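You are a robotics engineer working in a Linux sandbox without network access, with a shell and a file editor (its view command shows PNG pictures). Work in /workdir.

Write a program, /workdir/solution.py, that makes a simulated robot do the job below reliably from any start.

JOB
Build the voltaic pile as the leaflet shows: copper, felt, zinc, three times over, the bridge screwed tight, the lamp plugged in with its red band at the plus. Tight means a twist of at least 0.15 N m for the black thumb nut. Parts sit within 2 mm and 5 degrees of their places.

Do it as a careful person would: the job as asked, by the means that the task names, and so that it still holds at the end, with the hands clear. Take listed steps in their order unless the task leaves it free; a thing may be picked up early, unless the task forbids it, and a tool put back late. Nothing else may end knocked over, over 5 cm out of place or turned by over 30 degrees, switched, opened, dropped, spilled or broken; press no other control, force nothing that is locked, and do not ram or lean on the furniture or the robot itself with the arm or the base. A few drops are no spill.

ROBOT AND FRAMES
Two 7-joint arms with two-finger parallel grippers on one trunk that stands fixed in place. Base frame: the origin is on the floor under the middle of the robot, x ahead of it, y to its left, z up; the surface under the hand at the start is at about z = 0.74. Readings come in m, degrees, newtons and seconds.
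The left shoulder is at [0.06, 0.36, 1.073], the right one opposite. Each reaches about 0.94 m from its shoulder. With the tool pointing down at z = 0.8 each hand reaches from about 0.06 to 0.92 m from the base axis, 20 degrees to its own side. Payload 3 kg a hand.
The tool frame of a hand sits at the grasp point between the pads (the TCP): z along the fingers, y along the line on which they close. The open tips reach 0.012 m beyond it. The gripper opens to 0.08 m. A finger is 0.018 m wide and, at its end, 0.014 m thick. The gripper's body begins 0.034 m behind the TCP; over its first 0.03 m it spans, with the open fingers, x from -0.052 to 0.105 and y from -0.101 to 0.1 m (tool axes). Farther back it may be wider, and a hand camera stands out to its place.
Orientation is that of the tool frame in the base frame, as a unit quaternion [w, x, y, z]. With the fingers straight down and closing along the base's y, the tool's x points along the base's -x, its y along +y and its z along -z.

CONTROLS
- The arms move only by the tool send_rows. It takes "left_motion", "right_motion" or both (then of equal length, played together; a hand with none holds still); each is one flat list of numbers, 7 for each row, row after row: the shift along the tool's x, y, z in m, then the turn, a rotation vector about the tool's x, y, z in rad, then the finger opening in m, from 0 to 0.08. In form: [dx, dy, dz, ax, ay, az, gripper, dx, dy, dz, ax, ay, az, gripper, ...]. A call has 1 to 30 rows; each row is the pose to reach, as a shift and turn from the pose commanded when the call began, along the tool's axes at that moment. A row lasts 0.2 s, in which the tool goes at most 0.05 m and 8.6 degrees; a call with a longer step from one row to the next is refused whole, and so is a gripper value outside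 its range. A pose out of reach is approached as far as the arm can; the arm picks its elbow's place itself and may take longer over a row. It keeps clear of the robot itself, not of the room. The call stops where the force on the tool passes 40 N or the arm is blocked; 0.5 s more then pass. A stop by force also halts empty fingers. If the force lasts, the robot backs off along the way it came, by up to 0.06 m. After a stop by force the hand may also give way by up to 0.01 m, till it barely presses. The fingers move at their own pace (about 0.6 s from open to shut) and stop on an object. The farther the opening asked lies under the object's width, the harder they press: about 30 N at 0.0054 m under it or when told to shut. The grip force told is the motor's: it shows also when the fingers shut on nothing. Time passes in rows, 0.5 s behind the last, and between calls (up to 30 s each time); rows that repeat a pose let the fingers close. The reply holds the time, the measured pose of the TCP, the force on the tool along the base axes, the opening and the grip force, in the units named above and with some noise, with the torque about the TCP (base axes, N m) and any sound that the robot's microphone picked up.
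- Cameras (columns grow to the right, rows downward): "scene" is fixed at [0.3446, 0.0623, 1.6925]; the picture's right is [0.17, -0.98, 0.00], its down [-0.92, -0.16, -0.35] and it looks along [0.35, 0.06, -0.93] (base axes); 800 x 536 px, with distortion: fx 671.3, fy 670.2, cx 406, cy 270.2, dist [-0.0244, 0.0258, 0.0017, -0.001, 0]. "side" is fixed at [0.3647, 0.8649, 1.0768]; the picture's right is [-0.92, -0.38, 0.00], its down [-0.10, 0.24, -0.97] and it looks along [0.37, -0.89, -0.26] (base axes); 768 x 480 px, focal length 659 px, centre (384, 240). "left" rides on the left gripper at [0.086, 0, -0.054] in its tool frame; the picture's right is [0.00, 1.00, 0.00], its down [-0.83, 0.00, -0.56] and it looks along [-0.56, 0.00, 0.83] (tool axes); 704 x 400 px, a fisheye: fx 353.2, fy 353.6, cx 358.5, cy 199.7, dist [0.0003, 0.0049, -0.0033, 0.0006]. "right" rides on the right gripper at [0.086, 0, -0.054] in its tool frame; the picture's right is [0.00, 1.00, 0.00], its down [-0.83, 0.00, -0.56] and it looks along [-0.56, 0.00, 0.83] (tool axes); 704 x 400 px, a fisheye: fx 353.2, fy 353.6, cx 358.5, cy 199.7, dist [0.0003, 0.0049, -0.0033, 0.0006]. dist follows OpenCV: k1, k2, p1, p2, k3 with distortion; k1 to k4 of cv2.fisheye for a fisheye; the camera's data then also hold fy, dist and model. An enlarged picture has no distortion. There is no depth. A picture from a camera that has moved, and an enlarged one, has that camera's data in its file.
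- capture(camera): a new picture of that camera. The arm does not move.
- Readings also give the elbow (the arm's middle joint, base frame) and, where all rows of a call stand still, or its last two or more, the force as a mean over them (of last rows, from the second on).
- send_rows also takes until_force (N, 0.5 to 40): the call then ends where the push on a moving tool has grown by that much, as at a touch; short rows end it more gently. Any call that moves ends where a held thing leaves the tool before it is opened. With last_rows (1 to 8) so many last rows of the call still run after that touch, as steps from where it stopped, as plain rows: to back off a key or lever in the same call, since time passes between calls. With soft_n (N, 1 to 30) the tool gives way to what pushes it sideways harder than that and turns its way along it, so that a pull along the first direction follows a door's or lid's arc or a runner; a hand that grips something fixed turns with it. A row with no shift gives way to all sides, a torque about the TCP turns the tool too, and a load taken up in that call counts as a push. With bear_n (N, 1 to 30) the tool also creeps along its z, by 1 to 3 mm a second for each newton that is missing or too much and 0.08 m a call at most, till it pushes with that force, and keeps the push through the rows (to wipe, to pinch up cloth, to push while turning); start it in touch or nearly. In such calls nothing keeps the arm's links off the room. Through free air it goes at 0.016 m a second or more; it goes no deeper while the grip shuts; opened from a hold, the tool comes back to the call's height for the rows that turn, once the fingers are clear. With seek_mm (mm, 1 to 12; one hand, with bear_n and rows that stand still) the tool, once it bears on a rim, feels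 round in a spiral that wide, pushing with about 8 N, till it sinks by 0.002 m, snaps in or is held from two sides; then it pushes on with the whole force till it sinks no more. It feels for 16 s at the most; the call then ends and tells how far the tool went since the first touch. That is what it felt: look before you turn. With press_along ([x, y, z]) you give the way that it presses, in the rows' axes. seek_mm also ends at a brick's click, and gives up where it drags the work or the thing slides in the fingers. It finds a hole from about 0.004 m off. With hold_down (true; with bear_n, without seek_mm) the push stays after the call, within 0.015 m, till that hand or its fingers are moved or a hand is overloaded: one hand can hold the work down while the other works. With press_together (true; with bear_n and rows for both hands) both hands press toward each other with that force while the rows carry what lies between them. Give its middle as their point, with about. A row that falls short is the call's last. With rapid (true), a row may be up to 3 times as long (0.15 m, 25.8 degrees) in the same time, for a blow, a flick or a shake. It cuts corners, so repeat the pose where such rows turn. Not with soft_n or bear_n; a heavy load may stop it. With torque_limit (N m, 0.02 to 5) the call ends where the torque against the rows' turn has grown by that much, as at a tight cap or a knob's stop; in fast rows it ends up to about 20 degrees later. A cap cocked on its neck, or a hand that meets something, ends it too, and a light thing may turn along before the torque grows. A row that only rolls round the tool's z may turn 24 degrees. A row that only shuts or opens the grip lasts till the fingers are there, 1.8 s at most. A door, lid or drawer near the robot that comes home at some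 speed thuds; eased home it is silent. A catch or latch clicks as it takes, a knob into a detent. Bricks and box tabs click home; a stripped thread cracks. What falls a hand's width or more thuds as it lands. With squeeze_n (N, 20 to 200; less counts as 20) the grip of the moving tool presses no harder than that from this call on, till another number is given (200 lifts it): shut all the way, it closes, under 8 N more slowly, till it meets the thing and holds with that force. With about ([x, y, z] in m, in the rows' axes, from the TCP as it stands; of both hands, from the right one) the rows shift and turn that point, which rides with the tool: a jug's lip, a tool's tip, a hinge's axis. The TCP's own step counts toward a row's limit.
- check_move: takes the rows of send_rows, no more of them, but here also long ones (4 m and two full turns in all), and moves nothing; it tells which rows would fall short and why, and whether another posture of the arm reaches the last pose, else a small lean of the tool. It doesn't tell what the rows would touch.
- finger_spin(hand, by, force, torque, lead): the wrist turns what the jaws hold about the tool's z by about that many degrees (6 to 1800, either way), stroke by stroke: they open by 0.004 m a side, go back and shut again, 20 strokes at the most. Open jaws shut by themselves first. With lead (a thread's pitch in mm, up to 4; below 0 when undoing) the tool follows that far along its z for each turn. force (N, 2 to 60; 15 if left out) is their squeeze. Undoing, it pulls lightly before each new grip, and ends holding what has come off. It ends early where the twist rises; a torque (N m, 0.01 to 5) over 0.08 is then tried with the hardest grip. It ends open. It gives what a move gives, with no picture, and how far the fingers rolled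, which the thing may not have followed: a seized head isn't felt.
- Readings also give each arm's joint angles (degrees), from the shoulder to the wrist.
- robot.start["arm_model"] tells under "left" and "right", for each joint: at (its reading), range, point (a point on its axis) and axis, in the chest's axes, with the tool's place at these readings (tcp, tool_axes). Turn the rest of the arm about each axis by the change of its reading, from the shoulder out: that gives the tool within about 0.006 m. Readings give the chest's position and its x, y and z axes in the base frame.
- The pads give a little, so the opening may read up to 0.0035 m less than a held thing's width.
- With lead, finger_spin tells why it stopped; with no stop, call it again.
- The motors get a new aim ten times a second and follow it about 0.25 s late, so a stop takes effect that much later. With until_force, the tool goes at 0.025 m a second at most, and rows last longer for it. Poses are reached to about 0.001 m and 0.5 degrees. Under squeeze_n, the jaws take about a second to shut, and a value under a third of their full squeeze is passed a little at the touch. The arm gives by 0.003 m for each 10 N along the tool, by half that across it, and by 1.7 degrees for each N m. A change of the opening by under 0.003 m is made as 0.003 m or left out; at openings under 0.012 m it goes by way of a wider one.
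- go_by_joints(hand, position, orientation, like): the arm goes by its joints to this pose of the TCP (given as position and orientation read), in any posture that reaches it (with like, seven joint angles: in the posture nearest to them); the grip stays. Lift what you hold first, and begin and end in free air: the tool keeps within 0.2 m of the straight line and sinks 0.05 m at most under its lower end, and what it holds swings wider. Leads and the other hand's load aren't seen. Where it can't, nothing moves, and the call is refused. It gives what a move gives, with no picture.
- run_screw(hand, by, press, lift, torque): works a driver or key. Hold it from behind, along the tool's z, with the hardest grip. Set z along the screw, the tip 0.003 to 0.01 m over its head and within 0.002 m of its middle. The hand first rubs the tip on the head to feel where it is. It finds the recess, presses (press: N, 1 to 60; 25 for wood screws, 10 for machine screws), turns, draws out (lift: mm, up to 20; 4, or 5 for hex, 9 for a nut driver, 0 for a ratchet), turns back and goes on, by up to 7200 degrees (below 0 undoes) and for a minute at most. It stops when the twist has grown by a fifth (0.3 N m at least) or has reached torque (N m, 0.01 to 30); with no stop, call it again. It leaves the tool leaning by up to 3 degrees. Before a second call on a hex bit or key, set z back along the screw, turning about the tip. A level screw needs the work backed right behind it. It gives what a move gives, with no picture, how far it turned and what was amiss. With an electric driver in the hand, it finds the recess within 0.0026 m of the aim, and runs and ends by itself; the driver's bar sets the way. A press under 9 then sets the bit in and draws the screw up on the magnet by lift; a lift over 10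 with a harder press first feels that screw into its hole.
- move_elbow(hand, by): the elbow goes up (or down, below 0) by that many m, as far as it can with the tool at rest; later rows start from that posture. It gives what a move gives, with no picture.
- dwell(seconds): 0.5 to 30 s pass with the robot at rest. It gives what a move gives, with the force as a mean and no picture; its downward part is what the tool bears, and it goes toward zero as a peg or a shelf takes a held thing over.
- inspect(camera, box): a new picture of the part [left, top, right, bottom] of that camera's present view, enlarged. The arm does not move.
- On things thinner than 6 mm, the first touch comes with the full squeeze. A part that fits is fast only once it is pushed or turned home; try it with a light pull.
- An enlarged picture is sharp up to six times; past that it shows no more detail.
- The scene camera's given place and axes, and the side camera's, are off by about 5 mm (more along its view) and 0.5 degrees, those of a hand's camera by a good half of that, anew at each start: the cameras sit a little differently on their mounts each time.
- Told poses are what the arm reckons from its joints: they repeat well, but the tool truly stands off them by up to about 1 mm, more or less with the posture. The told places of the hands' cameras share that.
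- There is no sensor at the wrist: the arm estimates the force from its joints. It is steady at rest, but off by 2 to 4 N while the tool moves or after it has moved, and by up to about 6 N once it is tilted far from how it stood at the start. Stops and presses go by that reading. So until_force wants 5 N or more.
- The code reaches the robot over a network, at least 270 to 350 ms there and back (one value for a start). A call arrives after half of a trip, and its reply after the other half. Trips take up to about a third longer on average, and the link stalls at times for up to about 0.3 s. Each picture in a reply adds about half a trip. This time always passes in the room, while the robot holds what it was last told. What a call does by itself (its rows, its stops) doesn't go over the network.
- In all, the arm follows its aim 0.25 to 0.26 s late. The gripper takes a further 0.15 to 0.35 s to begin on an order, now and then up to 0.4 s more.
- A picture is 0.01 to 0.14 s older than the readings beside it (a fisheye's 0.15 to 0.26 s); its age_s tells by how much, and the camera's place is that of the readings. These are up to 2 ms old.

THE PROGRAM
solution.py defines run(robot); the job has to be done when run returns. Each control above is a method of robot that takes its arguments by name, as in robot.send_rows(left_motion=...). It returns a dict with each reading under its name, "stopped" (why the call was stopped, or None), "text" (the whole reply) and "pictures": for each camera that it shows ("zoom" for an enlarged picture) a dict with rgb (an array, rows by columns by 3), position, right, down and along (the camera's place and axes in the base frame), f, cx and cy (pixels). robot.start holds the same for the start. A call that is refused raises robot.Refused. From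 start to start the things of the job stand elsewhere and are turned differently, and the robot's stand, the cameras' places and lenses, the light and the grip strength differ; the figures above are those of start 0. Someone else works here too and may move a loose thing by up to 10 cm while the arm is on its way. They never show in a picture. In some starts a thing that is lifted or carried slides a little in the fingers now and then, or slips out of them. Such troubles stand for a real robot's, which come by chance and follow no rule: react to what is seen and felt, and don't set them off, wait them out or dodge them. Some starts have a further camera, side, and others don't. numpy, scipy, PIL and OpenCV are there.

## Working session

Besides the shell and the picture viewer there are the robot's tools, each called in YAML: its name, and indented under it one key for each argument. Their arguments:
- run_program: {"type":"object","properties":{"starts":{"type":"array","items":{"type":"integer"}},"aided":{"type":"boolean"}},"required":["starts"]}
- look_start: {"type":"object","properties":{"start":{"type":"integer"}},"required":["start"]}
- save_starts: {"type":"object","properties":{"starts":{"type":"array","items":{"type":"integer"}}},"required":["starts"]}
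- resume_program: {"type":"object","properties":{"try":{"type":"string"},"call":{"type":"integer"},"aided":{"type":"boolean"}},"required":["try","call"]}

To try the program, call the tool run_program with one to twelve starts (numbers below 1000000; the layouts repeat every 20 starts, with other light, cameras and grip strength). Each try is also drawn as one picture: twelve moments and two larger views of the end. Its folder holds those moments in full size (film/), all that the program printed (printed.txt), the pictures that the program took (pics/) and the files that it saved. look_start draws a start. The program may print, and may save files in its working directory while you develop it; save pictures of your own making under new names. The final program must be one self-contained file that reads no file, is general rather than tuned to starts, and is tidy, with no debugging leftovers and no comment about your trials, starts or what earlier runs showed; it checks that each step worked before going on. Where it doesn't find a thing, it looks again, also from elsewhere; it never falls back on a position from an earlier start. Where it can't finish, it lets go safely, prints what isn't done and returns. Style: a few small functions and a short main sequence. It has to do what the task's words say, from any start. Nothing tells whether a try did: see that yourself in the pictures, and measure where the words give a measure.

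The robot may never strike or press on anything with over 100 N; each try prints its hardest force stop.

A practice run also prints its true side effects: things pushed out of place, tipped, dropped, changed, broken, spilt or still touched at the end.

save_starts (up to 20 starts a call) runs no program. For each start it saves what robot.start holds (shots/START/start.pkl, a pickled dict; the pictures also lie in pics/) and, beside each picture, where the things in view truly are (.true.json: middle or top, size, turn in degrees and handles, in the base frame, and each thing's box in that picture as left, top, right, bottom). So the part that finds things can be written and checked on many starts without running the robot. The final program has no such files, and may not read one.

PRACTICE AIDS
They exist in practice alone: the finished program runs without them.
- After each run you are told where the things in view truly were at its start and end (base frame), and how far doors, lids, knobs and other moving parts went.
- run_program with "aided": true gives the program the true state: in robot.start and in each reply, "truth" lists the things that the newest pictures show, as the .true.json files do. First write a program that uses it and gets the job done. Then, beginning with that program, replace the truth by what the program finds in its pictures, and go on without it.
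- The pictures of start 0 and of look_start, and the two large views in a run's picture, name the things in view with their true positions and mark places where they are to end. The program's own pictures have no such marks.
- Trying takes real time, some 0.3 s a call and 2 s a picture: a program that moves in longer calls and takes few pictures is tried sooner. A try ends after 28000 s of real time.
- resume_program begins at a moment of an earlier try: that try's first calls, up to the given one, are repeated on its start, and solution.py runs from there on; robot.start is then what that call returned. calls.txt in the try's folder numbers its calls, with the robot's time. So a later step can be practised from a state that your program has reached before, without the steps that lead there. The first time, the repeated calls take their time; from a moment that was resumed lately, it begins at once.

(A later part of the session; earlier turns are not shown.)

View /workdir/v/a.png

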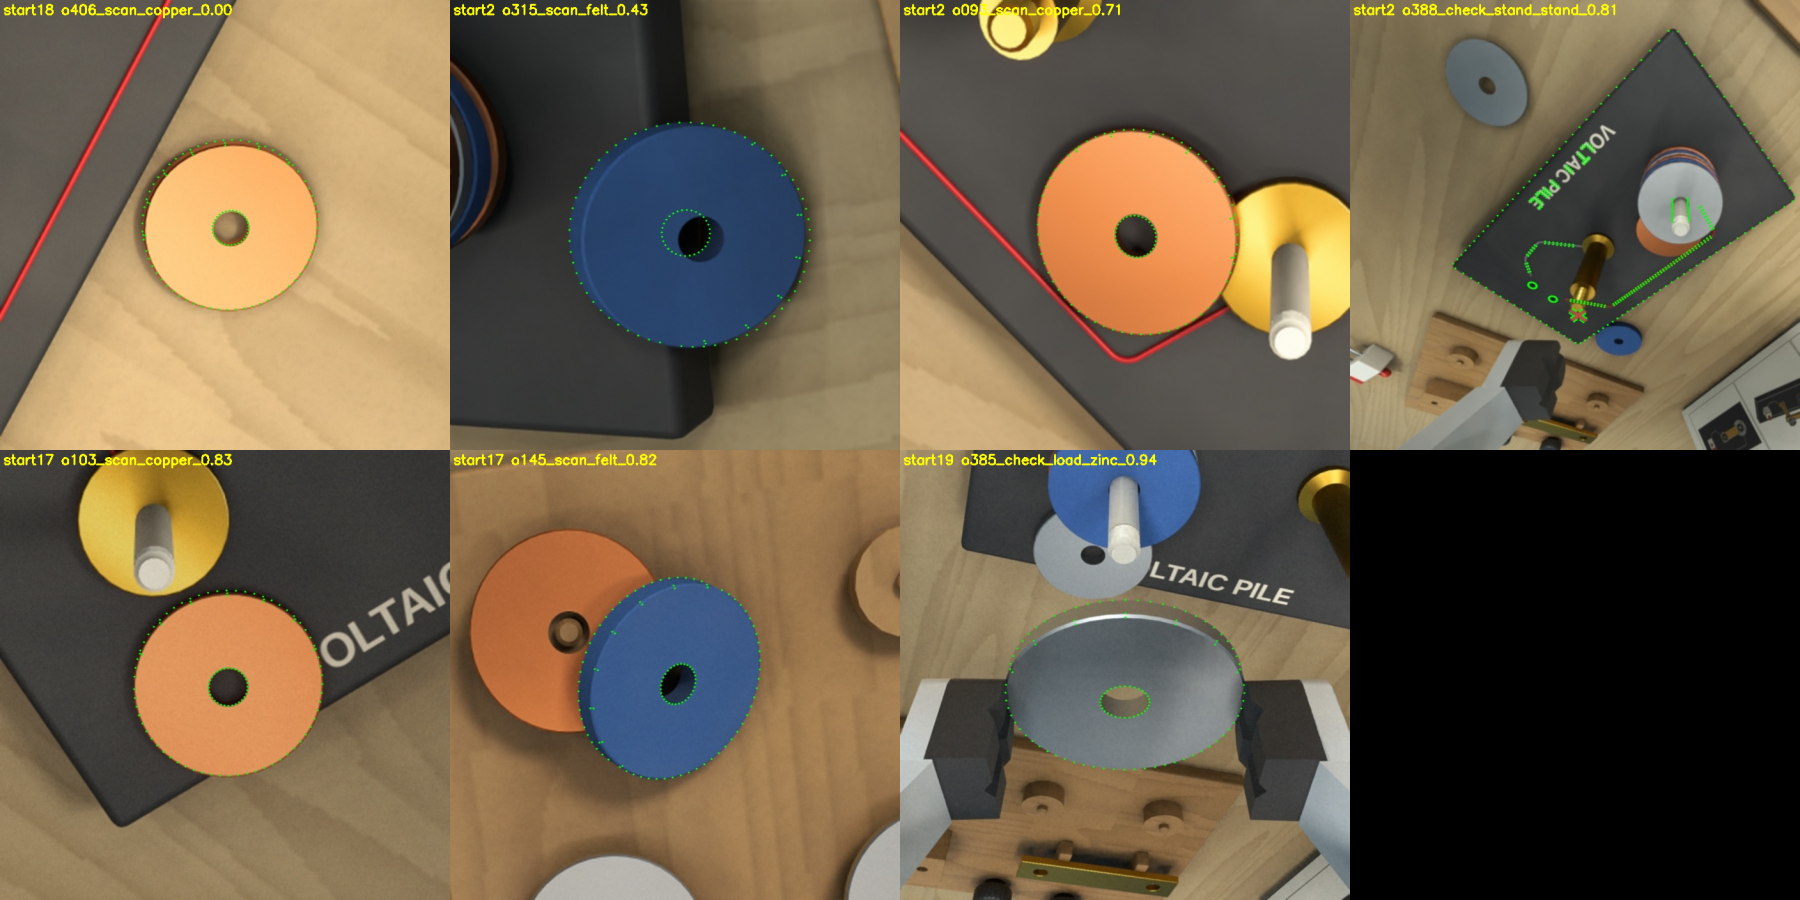

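```bash
cd /workdir/dev; ls; cat mk.sh; wc -l p*.py; cat p1_geometry.py p2_models.py
```

```text
ba1.pkl
ba1.py
ba2.py
ba3.py
bat.py
cal.pkl
dbg.py
drop.py
e.py
e1.py
e2.py
e3.py
ev1.py
ev2.py
ev3.py
ev4.py
ev5.py
ev6.py
ev7.py
ev8.py
fixR.pkl
lib0.py
mc.py
mk.sh
old
p1_geometry.py
p2_models.py
p3_vision.py
p4_arm.py
p5_bench.py
p6_job.py
plan.py
prog.py
px.py
show.py
sub.py
summ.py
t.py
t1.py
t2.py
t3.py
tools.py
vis0.py
w1.py
w2.py
x1.py
x2.py
x3.py
x5.py
x6.py
x7.py
x8.py
xlib.py
#!/bin/bash
cd /workdir/dev; cat p[1-9]_*.py > prog.py
if [ -n "$1" ]; then cat prog.py "$@" > ../solution.py; fi
cd ..; python3 -B -c "import solution" && python3 -m pyflakes solution.py 2>/dev/null | head; echo built
    94 p1_geometry.py
   196 p2_models.py
   196 p3_vision.py
   225 p4_arm.py
   283 p5_bench.py
   276 p6_job.py
    28 plan.py
  1270 prog.py
    18 px.py
  2586 total
"""Builds the voltaic pile: nine discs, the bridge, two thumb nuts and the lamp plug.

Everything is found with the hand cameras, by fitting small models of the parts to the pictures.
Poses are 4 x 4 matrices in metres; the models are written in millimetres.
"""
import re
from collections import Counter
from contextlib import suppress
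from dataclasses import dataclass, field, replace
from itertools import product

import cv2
import numpy as np
from scipy.ndimage import maximum_filter
from scipy.optimize import least_squares
from scipy.spatial.transform import Rotation

MM = 0.001
TABLE = 0.74
TWIST = 0.25       # N m for the nuts, well over the 0.15 asked for
X, Y, Z = np.eye(3)
inv = np.linalg.inv


class Mishap(Exception):
    """A step didn't go as planned."""


# ---------------------------------------------------------------- poses

def pose(position=(0, 0, 0), rotation=np.eye(3)):
    T = np.eye(4)
    T[:3, :3], T[:3, 3] = rotation, position
    return T


def shift(x=0, y=0, z=0):
    """A shift in millimetres."""
    return pose(np.array([x, y, z]) * MM)


def turn(axis, degrees):
    return pose(rotation=Rotation.from_euler(axis, degrees, degrees=True).as_matrix())


def nudge(T, steps, axes=np.eye(3)):
    """T shifted (mm) and turned (degrees) about its own origin; steps holds six numbers or rows of six."""
    steps = np.asarray(steps, float)
    out = np.tile(T, steps.shape[:-1] + (1, 1))
    out[..., :3, 3] += steps[..., :3] @ axes.T * MM
    out[..., :3, :3] = Rotation.from_rotvec(steps[..., 3:] @ axes.T, degrees=True).as_matrix() @ T[:3, :3]
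    return out


def difference(A, B):
    """The nudge that takes pose A to pose B."""
    return np.r_[(B[:3, 3] - A[:3, 3]) / MM, Rotation.from_matrix(B[:3, :3] @ A[:3, :3].T).as_rotvec(degrees=True)]


def carry(T, points):
    """Points moved by a pose, or by each of a stack of poses."""
    return points @ np.swapaxes(T[..., :3, :3], -1, -2) + T[..., None, :3, 3]


def unit(v):
    return v / (np.linalg.norm(v, axis=-1, keepdims=True) + 1e-12)


def angle(a, b):
    return np.degrees(np.arccos(np.clip(np.sum(a * b, -1), -1, 1)))


def gap(A, B):
    """How far two poses differ, in mm and in degrees."""
    return np.linalg.norm(difference(A, B).reshape(2, 3), axis=1)


def apart(A, B):
    """The level distance between two poses, in mm."""
    return np.hypot(*(A[:2, 3] - B[:2, 3])) / MM


def heading(T):
    """The turn about the vertical, told by the pose's y axis."""
    return np.degrees(np.arctan2(-T[..., 0, 1], T[..., 1, 1]))


def levelled(T, within=180):
    """T with its steepest axis set upright, if that takes less than so many degrees."""
    axis = T[:3, np.argmax(abs(T[2, :3]))]
    axis = axis * np.sign(axis[2])
    return nudge(T, [0, 0, 0, *unit(np.cross(axis, Z)) * angle(axis, Z)]) if angle(axis, Z) < within else T


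# ---------------------------------------------------------------- models of the things
# An edge row: point, tangent, a normal that must face the camera, one that must face away,
# the colour by which the inside differs (zero: any), and an outward offset for rounded edges.
# A paint row: point, normal, area and colour class.

ANY, LIGHTER, REDDER = np.zeros(3), np.ones(3) / 1.7, np.array([0.8, -0.4, -0.4])
GREY, DARK, PALE, BLUE, COPPER, BRASS, RED = range(7)
FACES = (X, -X, Y, -Y, Z, -Z)

POST_X, STUD_X, SOCKET_X = -62, 12, 78   # along the stand, whose origin is the middle of its top
PLATE_TOP, POST_TOP = 4.5, 59
ON_POST = 9.5                            # so far down the post a disc is safe to let go
STAND_TOP, BOARD_TOP, PEG_TOP, HOLDER_TOP = 20, 8, 16.5, 25.5   # over the table
PIN, PITCH, THREAD = 14, 1.25, 8.5       # the plug's pins' length; the nuts' pitch and way down


def line(a, b, colour=ANY, radius=0, front=ANY, back=ANY, step=1.5):
    a, b = np.array(a, float), np.array(b, float)
    n = max(2, int(np.linalg.norm(b - a) / step))
    points = a + (b - a) * (np.arange(n)[:, None] + 0.5) / n
    return np.hstack([points * MM, np.tile([*unit(b - a), *front, *back, *colour, radius * MM], (n, 1))])


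def rod(a, b, radius, colour=ANY, step=1.5):
    return np.vstack([line(a, b, colour, radius, step=step), line(b, a, colour, radius, step=step)])


def ring(centre, radius, colour=ANY, n=32, side=None, round_by=0):
    """A level circle; side may limit it to its "near" or "far" half."""
    a = np.arange(n) * 2 * np.pi / n
    out = np.column_stack([np.cos(a), np.sin(a), 0 * a])
    return np.hstack([(centre + radius * out) * MM, np.cross(Z, out), out * (side == "near"), out * (side == "far"),
                      np.tile([*colour, round_by * MM], (n, 1))])


def rectangle(x, y, z, colour=ANY, step=2, far_side=False):
    corners = np.array([(-x, -y, z), (x, -y, z), (x, y, z), (-x, y, z), (-x, -y, z)])
    return np.vstack([line(a, b, colour, back=np.cross(unit(b - a), Z) * far_side, step=step)
                      for a, b in zip(corners, corners[1:])])


def outline(middle, half, corner):
    """The edges of a box with rounded corners, each one visible where it is part of the outline."""
    edges = []
    for front, back in product(FACES, FACES):
        if np.cross(front, back).any():
            centre = middle + (front + back) * np.subtract(half, corner)
            reach = np.cross(front, back) * np.subtract(half, 1.5)
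            edges.append(line(centre - reach, centre + reach, ANY, corner, front, back))
    return np.vstack(edges)


def wire(corners, colour):
    points = np.array([(x, y, 0.6) for x, y in corners])
    return np.vstack([rod(a + 3 * unit(b - a), b - 3 * unit(b - a), 0.7, colour, 2.5)
                      for a, b in zip(points, points[1:])])


def patch(centre, u, v, colour, step=4.0, weight=1):
    """A painted rectangle with the half sides u and v; it faces along u x v."""
    nu, nv = (max(1, round(2 * np.linalg.norm(side) / step)) for side in (u, v))
    normal = np.cross(u, v)
    return np.array([[*(centre + ((2 * i + 1) / nu - 1) * u + ((2 * j + 1) / nv - 1) * v) * MM, *unit(normal),
                      weight * 4 * np.linalg.norm(normal) / (nu * nv), colour]
                     for i in range(nu) for j in range(nv)])


def round_patch(centre, inner, outer, colour, weight=1):
    rows = patch(np.array(centre, float), outer * X, outer * Y, colour, outer / 5, weight)
    radius = np.linalg.norm(rows[:, :3] / MM - centre, axis=1)
    return rows[(radius > inner) & (radius < outer)]


@dataclass
class Model:
    edges: np.ndarray
    paint: np.ndarray
    half: tuple                 # half the size of its body, mm
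    seed: tuple                 # the colour class to look for, and half the width of that spot
    levels: tuple               # heights over the table at which it may rest, the likeliest first
    symmetry: int = 360         # it is the same after a turn by so many degrees
    rests: tuple = (np.eye(4),)
    middle: np.ndarray = field(default_factory=lambda: np.zeros(3))

    def centre(self, T):
        return T[:3, :3] @ self.middle * MM + T[:3, 3]

    def level(self, T):
        """How high its body's lowest point is over the table, in mm."""
        return (self.centre(T)[2] - TABLE) / MM - abs(T[2, :3]) @ self.half

    def turned_like(self, T, other):
        """Of the poses that look the same as T, the one that is nearest to the other."""
        return T @ turn("z", self.symmetry * round(heading(inv(T) @ other) / self.symmetry))

    def squashed(self, width):
        """A soft thing as it looks between jaws that are so far apart."""
        edges = self.edges.copy()
        edges[:, 1] *= width / (2 * self.half[1])
        return replace(self, edges=edges)


def disc_model(colour, thickness):
    rim = (thickness - 0.5) * Z
    edges = np.vstack([ring(rim, 21.5, n=64, side="far", round_by=0.45),
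                       ring(0.5 * Z, 21.5, n=64, side="near", round_by=0.45),
                       ring(thickness * Z, 21.5, n=16, side="near"), ring(rim, 22, n=16, side="near"),
                       ring(thickness * Z, 4.53)])
    return Model(edges, round_patch(thickness * Z, 5, 22, colour), (22, 22, thickness / 2), (colour, 21),
                 (PEG_TOP, 0, BOARD_TOP, STAND_TOP), 1, middle=thickness / 2 * Z)


def nut_model():
    edges = np.vstack([ring(14 * Z, 12, n=48), ring(14 * Z, 4.35, -LIGHTER, 40), ring(4.4 * Z, 12.5, n=24, side="near")])
    paint = np.vstack([round_patch(14 * Z, 0, 12, GREY)] + [
        patch(12 * out + 9 * Z, 4.7 * np.cross(Z, out), 4.5 * Z, DARK)
        for out in (turn("z", a)[:3, 0] for a in range(0, 360, 45))])
    return Model(edges, paint, (12.5, 12.5, 7), (GREY, 13), (BOARD_TOP, 0, STAND_TOP), 1, middle=7 * Z)


def bridge_model():
    edges = np.vstack([outline(2 * Z, (51, 11, 2), 0.5), rectangle(50.8, 10.8, 3.8, step=4),
                       ring((-37, 0, 4), 4.7), ring((37, 0, 4), 4.7)])
    paint = patch(4 * Z, 51 * X, 11 * Y, BRASS)
    paint = paint[np.hypot(abs(paint[:, 0]) - 37 * MM, paint[:, 1]) > 5 * MM]
    return Model(edges, paint, (51, 11, 2), (BRASS, 25), (PEG_TOP, 0, BOARD_TOP, STAND_TOP), 180, middle=2 * Z)


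def plug_model():
    """The origin lies between the roots of the pins, z points to the lamp and y to the red band."""
    def banded(rows):
        return (rows[:, 1] > 10.9 * MM) & (rows[:, 2] > 8.3 * MM)

    half, middle = np.array([10.45, 18, 11]), 11 * Z
    body, band = outline(middle, half, 1.15), outline(middle, half, 0.4)
    edges = [body[~banded(body)], band[banded(band)], rod(24.5 * Z, 29 * Z, 4, REDDER, 1),
             line((-9, 10.9, 22), (9, 10.9, 22), REDDER, front=Z), line((9, 18, 8.3), (-9, 18, 8.3), REDDER, front=Y)]
    for s in (1, -1):
        edges += [rod((0, 9.5 * s, -6), (0, 9.5 * s, -12), 2, step=0.7),
                  line(*[(10.45 * s, 10.9, 21), (10.45 * s, 10.9, 9.5)][::s], REDDER, front=s * X, step=1),
                  line(*[(10.45 * s, 11.5, 8.3), (10.45 * s, 17, 8.3)][::s], REDDER, front=s * X, step=1)]
    paint = np.vstack([patch(middle + face * half, np.roll(face, 1) * half, np.cross(face, np.roll(face, 1)) * half,
                             PALE, 4.5) for face in FACES])
    paint[banded(paint), 6:] = paint[banded(paint), 6:] * [2, 0] + [0, RED]
    lamp = [patch(28 * Z + 3 * out, 3 * np.cross(Z, out), 4 * Z, RED, weight=2) for out in FACES[:4]]
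    lying = [shift(-11 * s, 0, 10.45) @ turn("y", 90 * s) for s in (1, -1)]
    lying += [shift(0, 11 * s, 18) @ turn("x", 90 * s) for s in (1, -1)]
    return Model(np.vstack(edges), np.vstack([paint, *lamp]), tuple(half), (RED, 6),
                 (0, BOARD_TOP, STAND_TOP, HOLDER_TOP), 360, (shift(z=HOLDER_TOP), *lying), middle)


def stand_model():
    edges = [wire([(-61.1, 18.3), (-55.6, 45), (50, 45), (70.2, 15.7)], REDDER),
             wire([(21.9, -9), (40.1, -30), (60, -28), (70.4, -15.6)], LIGHTER),
             rectangle(109.65, 59.7, -2.5, -LIGHTER, 6, far_side=True),
             rod((POST_X, 0, 25), (POST_X, 0, 52), 4, step=2)]
    edges += [ring((SOCKET_X, y, 0), 3.17, LIGHTER, 16) for y in (-9.5, 9.5)]
    edges += [rod((77.65, 34.5, 0) + 3 * arm, (77.65, 34.5, 0) + 8 * arm, 2, REDDER) for arm in (X, Y, -X, -Y)]
    edges += [rod((x, -45.5, 0), (x, -51.5, 0), 0.85, LIGHTER) for x in (-36.4, -28.5, -16.7, -2.6, 4.8, 7.8, 14.4)]
    edges += [rod((a, y, 0), (b, y, 0), 0.7, LIGHTER) for a, b, y in (
        (-35, -31.5, -51.5), (-31.5, -25.5, -45), (9, 12.5, -51.5), (15.5, 19.5, -51.5), (15.5, 19.5, -45))]
    top = patch(0 * Z, 110 * X, 60 * Y, DARK, 10)
    paint = [top[np.hypot(top[:, 0] - POST_X * MM, top[:, 1]) > 18 * MM],
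             patch(np.array([78, 34.5, 0]), 2 * X, 8 * Y, RED, weight=10),
             patch(np.array([78, 34.5, 0]), 8 * X, 2 * Y, RED, weight=10),
             round_patch((POST_X, 0, PLATE_TOP), 5, 17, BRASS, 2)]
    return Model(np.vstack(edges), np.vstack(paint), (110, 60, 10), (DARK, 70), (0,), rests=(shift(z=STAND_TOP),),
                 middle=-10 * Z)


def holder_model():
    """The wooden block that takes the plug's pins; the origin is the middle of its top."""
    edges = np.vstack([rectangle(14.9, 21.9, 0)] + [ring((0, y, 0), 3.27, -LIGHTER) for y in (-9.5, 9.5)])
    return Model(edges, None, (15, 22, 9), None, (BOARD_TOP,), 180, middle=-9 * Z)


MODELS = {"copper": disc_model(COPPER, 4), "felt": disc_model(BLUE, 6), "zinc": disc_model(PALE, 4),
          "bridge": bridge_model(), "nut": nut_model(), "plug": plug_model(),
          "stand": stand_model(), "holder": holder_model()}


def block(x, y, z=0):
    return np.array(list(product((-x, x), (-y, y), (0, z)))) * MM


def drum(radius, z=0):
    return np.array([(radius * np.cos(a), radius * np.sin(a), h) for a in np.arange(0, 6.2, 0.3) for h in (0, z)]) * MM


def solids(kind):
    """A part as sets of points that span its convex pieces."""
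    x, y, z = MODELS[kind].half
    body = drum(x, 2 * z) if MODELS[kind].symmetry == 1 else block(x, y, 2 * z)
    return [body, block(2, 11.5, -PIN), drum(4, 33)] if kind == "plug" else [body]
```

```bash
cd /workdir/dev; cat p3_vision.py p4_arm.py
```

```text
# ---------------------------------------------------------------- seeing

FLAT, LEANING = np.array([3, 3, 0.1, 0.05, 0.05, 5]), np.array([4, 4, 4, 9, 9, 6])     # how far a guess may be off


def tones(rgb):
    """Lightness, redness and yellowness."""
    q = np.log(np.maximum(rgb, 0) + 6)
    return q.mean(-1), q[..., 0] - q[..., 1], (q[..., 0] + q[..., 1]) / 2 - q[..., 2]


def ramp(value, low, high):
    return np.clip((value - low) / (high - low), 0, 1)


class View:
    """A picture of a hand camera. base and fix correct its told pose; wood is the table's tint in it."""

    def __init__(self, picture, base=np.eye(4), fix=np.eye(4), wood=None):
        axes = np.column_stack([picture["right"], picture["down"], picture["along"]])
        self.told = base @ pose(picture["position"], Rotation.from_matrix(axes).as_matrix())
        self.pose = self.told @ fix
        self.focal = np.array([picture["f"], picture.get("fy", picture["f"])])
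        self.centre = np.array([picture["cx"], picture["cy"]]) - 0.25
        self.fisheye = [*picture["dist"][::-1], 1] if picture.get("model") == "fisheye" else None
        self.image = cv2.GaussianBlur(picture["rgb"].astype(np.float32), (0, 0), 0.7)
        self.size = np.array(self.image.shape[1::-1])
        light, red, yellow = tones(self.image)
        self.wood = wood or (np.median(red[:230, 100:-100]), np.median(yellow[:230, 100:-100]))
        red, yellow = red - self.wood[0], yellow - self.wood[1]
        wooden = (abs(red - 0.05) < 0.12) & (abs(yellow - 0.08) < 0.17)
        light = light - np.median(light[wooden] if wooden.any() else light)
        grey = ramp(yellow, -0.1, -0.2) * ramp(yellow, -0.7, -0.55) * ramp(red, 0.05, -0.05)
        glare = ramp(self.image[..., 0], 235, 250) * ramp(light, 0.1, 0.2) * ramp(yellow, -0.12, -0.02)
        brass, scarlet = ramp(yellow - red, 0.25, 0.45), ramp(red - yellow, 0.1, 0.3) * ramp(red, 0.1, 0.25)
        copper = np.maximum(ramp(red + yellow, 0.38, 0.5), glare) * (1 - brass) * (1 - scarlet)
        self.colours = np.stack([grey, grey * ramp(light, -0.15, -0.35), grey * ramp(light, -0.7, -0.5),
                                 ramp(yellow, -0.55, -0.7), copper, np.maximum(brass, 0.6 * glare), scarlet])

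    def project(self, points):
        c = (points - self.pose[:3, 3]) @ self.pose[:3, :3]
        if self.fisheye is None:
            scale = 1 / np.maximum(c[..., 2], MM)
        else:
            r = np.hypot(c[..., 0], c[..., 1]) + 1e-12
            theta = np.arctan2(r, c[..., 2])
            scale = theta * np.polyval(self.fisheye, theta ** 2) / r
        return c[..., :2] * scale[..., None] * self.focal + self.centre

    def inside(self, pixels, margin=3):
        return ((pixels > margin) & (pixels < self.size - 1 - margin)).all(-1)

    def colour_at(self, colour, points):
        """How much the points look like that colour class, from 0 to 1; 0.4 out of view."""
        pixels = self.project(points)
        col, row = np.moveaxis(np.clip(pixels + 0.5, 0, self.size - 1).astype(int), -1, 0)
        return np.where(self.inside(pixels, 0), self.colours[colour, row, col], 0.4)


def paint_match(view, model, poses):
    """For each pose: the area that has the model's colours less the area that hasn't, and the share that has."""
    points = carry(poses, model.paint[:, :3])
    to_eye = view.pose[:3, 3] - points
    facing = np.sum(model.paint[:, 3:6] @ np.swapaxes(poses[..., :3, :3], -1, -2) * to_eye, -1)
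    area = model.paint[:, 6] * np.maximum(facing, 0) / np.linalg.norm(to_eye, axis=-1) ** 3
    right = np.sum(area * view.colour_at(model.paint[:, 7].astype(int), points), -1)
    return 2 * right - area.sum(-1), right / (area.sum(-1) + 1e-9)


def edge_points(view, edges, T):
    """Where the edges lie as the camera sees them, their outward directions, and which are visible."""
    R = T[:3, :3].T
    points = carry(T, edges[:, :3])
    to_eye = unit(view.pose[:3, 3] - points)
    outward = unit(np.cross(edges[:, 3:6] @ R, to_eye))
    visible = (np.sum(edges[:, 6:9] @ R * to_eye, 1) >= 0) & (np.sum(edges[:, 9:12] @ R * to_eye, 1) <= 0)
    return points + outward * edges[:, 15:], outward, visible


def seek_edges(view, edges, T, reach):
    """Looks across each edge, reach mm to both sides. Gives for the edges that it finds: their rows,
    the pixels found, the normals and the pixels per mm; and how many edges were in view."""
    points, outward, visible = edge_points(view, edges, T)
    pixels = view.project(points)
    visible &= view.inside(pixels)
    tangent = unit(view.project(points + edges[:, 3:6] @ T[:3, :3].T * MM) - pixels)
    normal = tangent[:, ::-1] * [1, -1]
    scale = np.sum(normal * (view.project(points + outward * MM) - pixels), 1)
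    normal, scale = normal * np.sign(scale)[:, None], np.abs(scale) + 1e-9
    n = int(np.clip(2 * reach * np.median(scale), 3, 120)) + 3
    across = np.arange(-n, n + 1) / 2
    strip = (pixels[:, None] + across[:, None] * normal[:, None]).astype(np.float32)
    profile = sum(cv2.remap(view.image, strip + np.float32(side * tangent[:, None]), None, cv2.INTER_CUBIC,
                            borderMode=cv2.BORDER_REPLICATE) for side in (-1.5, 0, 1.5)) / 3
    slope, colour, across = (profile[:, :-4] - profile[:, 4:]) / 2, edges[:, 12:15], across[3:-3]
    strength = np.where(colour.any(1)[:, None], np.einsum("nsc,nc->ns", slope, colour), np.linalg.norm(slope, axis=2))
    before, here, after = strength[:, :-2], strength[:, 1:-1], strength[:, 2:]
    peaks = np.where((here >= before) & (here > after) & (here > 3), here * np.exp(-(across / across[-1]) ** 2), 0)
    found = visible & peaks.any(1)
    best = peaks.argmax(1)[found]
    a, b, c = before[found, best], here[found, best], after[found, best]
    offset = across[best] + (a - c) / (a - 2 * b + c) / 4
    return edges[found], pixels[found] + offset[:, None] * normal[found], normal[found], scale[found], visible.sum()


def fit(view, model, start, spread, reaches=(3, 2, 1, 0.6), axes=np.eye(3)):
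    """Fits the model's edges to the picture. spread tells how far start may be off (mm and degrees, along axes).
    Gives the pose and the share of the edges in view that fit."""
    x, prior = np.zeros(6), 1 / np.square(spread)
    for reach in reaches:
        rows, pixels, normal, scale, in_view = seek_edges(view, model.edges, nudge(start, x, axes), reach)
        if len(rows) < 12:
            return start, 0.0

        def misses(step):
            seen = view.project(edge_points(view, rows, nudge(start, step, axes))[0])
            return np.sum((seen - pixels) * normal, 1) / scale

        noise = 0.1 + 0.3 / scale
        miss = misses(x)
        J = np.column_stack([(misses(x + 0.01 * e) - miss) / 0.01 for e in np.eye(6)])
        for _ in range(5):
            weight = 40 / len(rows) / noise ** 2 / (1 + (miss / np.maximum(noise, reach / 4)) ** 2)
            step = -np.linalg.solve(J.T * weight @ J + np.diag(prior), J.T @ (weight * miss) + prior * x)
            x, miss = x + step, miss + J @ step
    return nudge(start, x, axes), np.sum(abs(miss) < 0.2 + 0.4 / scale) / max(in_view, len(model.edges) / 8)


def best_fit(view, model, start, spread, axes=np.eye(3), enough=0.7):
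    """Like fit, but begins anew from poses round about for as long as the result is poor."""
    random, best = np.random.default_rng(0), (start, 0.0)
    for tries in range(16):
        begin = nudge(start, random.normal(size=6) * spread * min(tries, 1), axes)
        best = max(best, fit(view, model, begin, spread, (4, 2.5, 1.5, 1, 0.6), axes), key=lambda found: found[1])
        if best[1] > enough:
            break
    return best


def seeds(view, model, around, radius):
    """Spots of the model's colour and size, as points at the height of its top."""
    colour, size = model.seed
    step = max(2, size / 10)
    span = np.arange(-radius - 3 * size, radius + 3 * size, step) * MM
    grid = np.stack(np.broadcast_arrays(around[0] + span[:, None], around[1] + span,
                                        TABLE + (model.levels[0] + 2 * model.half[2]) * MM), -1)
    plane = view.colour_at(colour, grid).astype(np.float32)
    spot = cv2.GaussianBlur(plane, (0, 0), 0.5 * size / step) - cv2.GaussianBlur(plane, (0, 0), 1.3 * size / step)
    peaks = (spot == maximum_filter(spot, int(2 * size / step))) & (spot > 0.12)
    peaks &= view.inside(view.project(grid)) & (np.linalg.norm(grid[..., :2] - around[:2], axis=-1) < radius * MM)
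    return grid[peaks][np.argsort(-spot[peaks])[:10]]


def paint_fit(view, model, seed, rest):
    """The pose near a seed in which the model, resting in that way, covers its colours best."""
    size, random = max(model.half), np.random.default_rng(0)
    offsets = np.linspace(-1, 1, 7) * (18 if model.seed[0] == RED else size / 4)
    steps = [(dx, dy, 0, 0, 0, yaw) for dx, dy, yaw in product(offsets, offsets, range(0, model.symmetry, 15))]
    poses = nudge(pose((*seed[:2], TABLE + model.levels[0] * MM)), steps) @ rest
    for scale in 0.75 ** np.arange(9):
        best = poses[paint_match(view, model, poses)[0].argmax()]
        spread = np.array([size / 8, size / 8, 0, 0, 0, 5]) * scale
        poses = nudge(best, np.vstack([np.zeros(6), random.normal(size=(60, 6)) * spread]))
    return best


def rated(view, model, T, share, doubt):
    """A fitted pose with its quality."""
    return T, share * paint_match(view, model, T)[1] - doubt - (not -6 < model.level(T) < HOLDER_TOP + 1)


def settle(view, model, guess):
    """Fits a thing that is seen about as guessed. Most likely it lies flat at a known height, but it may lean."""
    ray, fits = model.centre(guess) - view.pose[:3, 3], []
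    for level in model.levels:
        start = shift(*ray / ray[2] * (level - model.level(guess))) @ guess
        for spread, doubt in ((FLAT, 0), (LEANING, 0.15)):
            T, share = fit(view, model, start, spread, (3, 2, 1.4, 1, 0.6))
            fits.append(rated(view, model, T, share, doubt + 0.03 * (level != model.levels[0])))
    return max(fits, key=lambda found: found[1])


def detect(view, model, around, radius, hints=()):
    """The things like the model within radius mm of a point: a list of (pose, quality), the best first."""
    guesses = [paint_fit(view, model, seed, rest) for seed, rest in product(seeds(view, model, around, radius), model.rests)]
    guesses = [guess for guess in guesses if paint_match(view, model, guess)[1] > 0.45] + [levelled(T, 30) for T in hints]
    found = [settle(view, model, guess) for guess in guesses]
    kept = []
    for T, quality in sorted(found, key=lambda item: -item[1]):
        ray = model.centre(T) - view.pose[:3, 3]
        offsets = [np.cross(model.centre(other) - model.centre(T), unit(ray)) for other, _ in kept]
        if quality > 0.25 and all(np.linalg.norm(offset) > 1.8 * min(model.half[:2]) * MM for offset in offsets):
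            kept.append((T, quality))
    return kept


# ---------------------------------------------------------------- one arm and its camera

CLEAR = TABLE + 0.1     # nothing of the kit reaches this height


def hand_pose(position, yaw, lean=0):
    """The tool pointing down. At yaw 0 its camera is on the robot's side; lean lifts the camera's side."""
    return pose(position) @ turn("z", yaw) @ turn("y", 180 + lean)


def hand_shape(jaws):
    """Points on the fingers, palm, camera and wrist, in the tool frame."""
    j = jaws / 2
    sheets = [(-9, 9, j - 3, j + 14.5, 12), (-9, 9, j, j + 16, -7), (-10, 10, j, j + 27, -20),
              (-21, 21, 0, 101, -34), (-31, -31, 0, 101, -50), (31, 31, 0, 101, -50), (-52, -28, 0, 18, -43),
              (38, 66, 0, 5, -76), (74, 74, 0, 13, -61), (84, 84, 0, 13, -54), (94, 94, 0, 13, -47), (102, 102, 0, 13, -57),
              (109, 109, 0, 13, -68)]
    points = [(x, y * side, z) for x0, x1, y0, y1, z in sheets for side in (1, -1)
              for x in np.linspace(x0, x1, int(np.ceil((x1 - x0) / 9)) + 1)
              for y in np.linspace(y0, y1, int(np.ceil((y1 - y0) / 9)) + 1)]
    wrist = [(r * np.cos(a), r * np.sin(a), z) for r, z in ((48, -100), (65, -125), (70, -160), (70, -200), (70, -240))
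             for a in np.arange(0, 6.2, 0.26)]
    return np.array(points + wrist) * MM


class Arm:
    def __init__(self, robot, side):
        self.robot, self.side, self.sign = robot, side, 1 if side == "left" else -1
        self.shoulder = np.add(robot.start["chest position"], [0.06, 0.36 * self.sign, 0])
        self.base, self.fix, self.wood = np.eye(4), np.eye(4), None
        self.jaws, self.load, self.held = 80, None, None     # the kind of part in the hand, and its pose there
        self.note(robot.start)
        self.lens = View(robot.start["pictures"][side])
        self.mount = inv(self.pose) @ self.lens.told

    def note(self, reply):
        w, x, y, z = reply[self.side + "_orientation"]
        self.pose = self.base @ pose(reply[self.side + "_position"], Rotation.from_quat([x, y, z, w]).as_matrix())
        self.opening, self.reply = reply[self.side + "_opening"] / MM, reply

    def bearing(self, point):
        ahead = point - self.shoulder
        return np.degrees(np.arctan2(ahead[..., 1], ahead[..., 0]))

    def twist(self, T):
        """How far the wrist is turned from the middle of its range, and the yaw counted from that middle."""
        middle = self.bearing(T[..., :3, 3]) - 45 * self.sign
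        twist = (heading(T) - middle + 180) % 360 - 180
        return twist, middle + twist

    def strain(self, T):
        """How awkward each pose is for the arm; infinite where it is out of reach."""
        along = T[..., :3, 2]
        flange = T[..., :3, 3] - 0.207 * along - self.shoulder
        wrist = flange - 0.088 * unit(flange - along * np.sum(flange * along, -1, keepdims=True))
        stretch = np.linalg.norm(wrist, axis=-1)
        fold = np.arccos(np.minimum(1, (stretch ** 2 + 0.0476) / (0.7856 * stretch)))
        slope = (np.arcsin(unit(wrist)[..., 2]) - fold - 0.21)[..., None]      # of the forearm, with the elbow up
        bend = np.sum(along * (unit(wrist * [1, 1, 0]) * np.sin(slope) - Z * np.cos(slope)), -1)
        tilt = angle(along, -Z)
        twist = abs(self.twist(T)[0]) + 0.6 * tilt
        cost = (twist / 120) ** 2 + (tilt / 25) ** 2 + 3 * ramp(stretch, 0.69, 0.712) ** 2
        return np.where((twist < 155) & (tilt < 62) & (stretch < 0.712) & (bend > 0.22), cost, np.inf)

    def send(self, poses, start, **options):
        """Plays the poses as rows; tells whether the call ran to its end."""
        steps = inv(start) @ np.array(poses)
        rows = np.column_stack([steps[:, :3, 3], Rotation.from_matrix(steps[:, :3, :3]).as_rotvec(),
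                                np.full(len(steps), self.jaws * MM)])
        self.note(self.robot.send_rows(**{self.side + "_motion": rows.ravel().tolist()}, **options))
        stopped = self.reply["stopped"] or ""
        if "left the tool" in stopped:
            self.note(self.robot.dwell(seconds=1.5))
        if self.load and self.opening < 10:
            self.load = None
            raise Mishap("the part slipped out of the fingers")
        return not stopped

    def move(self, goal, pace=40, **options):
        """Goes straight to the goal at pace mm a row, turning the way that the wrist allows."""
        start = self.pose
        if gap(start, goal)[1] < 0.35:
            goal = pose(goal[:3, 3], start[:3, :3])
        spin = self.twist(goal)[1] - self.twist(start)[1]
        way, lean = difference(start, goal)[:3], difference(start, turn("z", -spin) @ goal)[3:]
        n = int(np.ceil(max(np.linalg.norm(way) / pace, (abs(spin) + np.linalg.norm(lean)) / 8, 0.1)))
        poses = [nudge(nudge(start, [*way * s, *lean * s]), [0, 0, 0, 0, 0, spin * s]) for s in np.arange(n + 1) / n]
        poses += [poses[-1]] * 4
        batch = 6 if np.linalg.norm(lean) > 32 else 18 if abs(spin) > 90 else 30
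        for i in range(0, n, batch):
            if i and not options:
                self.lift_elbow()
            if not self.send(poses[i + 1:i + 1 + batch], poses[i], **options):
                return False
        return True

    def rise(self, height, pace=40, **options):
        return self.move(shift(z=height) @ self.pose, pace, **options)

    def press(self, force, rows, **options):
        """Pushes straight down with that force."""
        self.send([self.pose] * rows, self.pose, bear_n=force, press_along=(-self.pose[2, :3]).tolist(), **options)

    def height_over(self, T):
        return (self.pose[2, 3] - T[2, 3]) / MM

    def underside(self, T):
        """The height of the lowest point of the hand and its load."""
        lowest = carry(T, hand_shape(self.jaws))[:, 2].min()
        return min(lowest, carry(T @ self.held, np.vstack(solids(self.load)))[:, 2].min()) if self.load else lowest

    def reach(self, goal):
        for pace in (30 if self.load else 45, 20):
            self.move(goal, pace)
            if (gap(self.pose, goal) < 4).all():
                return
        self.unwind()
        raise Mishap(f"the {self.side} hand didn't get where it was sent")

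    def unwind(self):
        """Takes an arm whose wrist has flipped over back to the posture in which it began."""
        joints = self.side + "_joint angles"
        if abs(self.reply[joints][4]) > 110:
            self.rise(max(0, 980 - self.pose[2, 3] / MM))
            with suppress(self.robot.Refused):
                self.note(self.robot.go_by_joints(hand=self.side, position=[0.5, 0.25 * self.sign, 1.0],
                                                  orientation=[0, 0, 1, 0], like=self.robot.start[joints]))

    def lift_elbow(self):
        """The elbow wanders sideways with use, where it could meet a wall."""
        ahead = unit((self.pose[:3, 3] - 0.2 * self.pose[:3, 2] - self.shoulder) * [1, 1, 0])
        if abs(np.cross(ahead, self.reply[self.side + "_elbow"] - self.shoulder)[2]) > 0.055:
            self.note(self.robot.move_elbow(hand=self.side, by=0.3))

    def travel(self, goal, jaws=None):
        """Goes to the goal by a way that leads over everything on the table; empty jaws open on the way."""
        height = CLEAR + max(T[2, 3] - self.underside(T) for T in (self.pose, goal))
        up, over = (shift(z=max(0, height - T[2, 3]) / MM) @ T for T in (self.pose, goal))
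        far = apart(self.pose, goal) > 8 or gap(self.pose, goal)[1] > 8
        if far and gap(up, self.pose)[0] > 3:
            self.reach(up)
        if far:
            self.lift_elbow()
        if jaws and not self.load:
            self.jaws = jaws
        if far and gap(over, goal)[0] > 3:
            self.reach(over)
        self.reach(goal)

    def grip(self, opening):
        self.jaws = opening
        self.send([self.pose] * 2, self.pose)

    def spin(self, force):
        """Screws what is between the jaws down by up to two turns. Gives the fingers' turn, and whether it got hard."""
        self.note(self.robot.finger_spin(hand=self.side, by=720, force=force, torque=TWIST, lead=PITCH))
        self.load, self.jaws = None, self.opening
        return self.reply.get("fingers rolled", 0), bool(re.search("twist|too hard", self.reply["stopped"] or ""))

    def let_go(self):
        opening, self.load = min(80, self.opening + (16 if self.load == "felt" else 10)), None
        self.grip(opening)

    def park(self):
        home = hand_pose((0.38, 0.03 + 0.41 * self.sign, 1.0), -30 * self.sign)
        if gap(self.pose, home)[0] > 20:
            self.travel(home)

    def watch(self, point, distance=280, yaw=0, lean=20):
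        """Brings the camera to face the point from so many mm away, more slantwise where the reach is short."""
        for slant in sorted(range(-28, 44, 4), key=abs):
            T = turn("z", self.bearing(point)) @ turn("y", -slant) @ hand_pose((0, 0, 0), yaw, lean)
            camera = T @ self.mount
            T[:3, 3] = point - unit(camera[:3, 2] - 0.15 * camera[:3, 1]) * distance * MM - camera[:3, 3]
            T[2, 3] += max(0, CLEAR - self.underside(T))
            if self.strain(T) < 4 + abs(slant) / 4:
                return self.travel(T, 80)
        raise Mishap(f"the {self.side} camera can't be brought there")

    def look(self, point=None, radius=None):
        """The whole picture, or an enlarged one of what lies within radius mm of the point."""
        if point is None:
            picture = self.robot.capture(camera=self.side)["pictures"][self.side]
        else:
            self.lens.pose = self.pose @ self.mount @ self.fix
            distance = np.linalg.norm(point - self.lens.pose[:3, 3]) / MM
            half = np.clip(self.lens.focal[0] * np.arctan2(radius, distance), 30, 199)
            middle = np.clip(self.lens.project(point), half, self.lens.size - half)
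            box = [int(edge) for edge in (*middle - half, *middle + half)]
            picture = self.robot.inspect(camera=self.side, box=box)["pictures"]["zoom"]
        return View(picture, self.base, self.fix, self.wood)

    def look_at(self, model, T):
        return self.look(model.centre(T), min(130, 1.3 * max(model.half) + 10))


def calibrate(arm, stand):
    """Finds how the camera truly sits on the hand, from five views of the stand. Gives the stand's pose."""
    views = []
    for distance, yaw, lean in ((244, 0, 0), (222, -60, 0), (240, 0, 30), (233, 30, -10), (220, 60, 25)):
        arm.watch(stand[:3, 3], distance, yaw - 20 * arm.sign, lean)
        views.append(arm.look(stand[:3, 3], 120))
    for spread in (5, 2, 1, 1):
        seen = []
        for view in views:
            view.pose = view.told @ arm.fix
            reaches = np.array([2, 1.4, 1, 0.6, 0.4, 0.3]) * (spread + 1)
            seen.append(inv(view.pose) @ fit(view, MODELS["stand"], stand, np.full(6, spread), reaches)[0])

        def misses(x):
            fix, place = nudge(np.eye(4), x[:6]), nudge(stand, [*x[6:9], 0, 0, x[9]])
            errors = [difference(place, view.told @ fix @ T) * [1, 1, 1, 2, 2, 2] for view, T in zip(views, seen)]
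            return np.concatenate([*errors, x[:3] / 30, x[3:6] / 3])

        x = least_squares(misses, np.zeros(10), loss="soft_l1", f_scale=0.3).x
        arm.fix, stand = nudge(np.eye(4), x[:6]), nudge(stand, [*x[6:9], 0, 0, x[9]])
    if abs(misses(x)).mean() > 0.5:
        arm.fix = np.eye(4)
        raise Mishap("the views of the stand don't agree")
    lift = shift(z=(TABLE - stand[2, 3]) / MM + STAND_TOP)
    arm.base = lift @ arm.base
    arm.note(arm.reply)
    return lift @ stand
```

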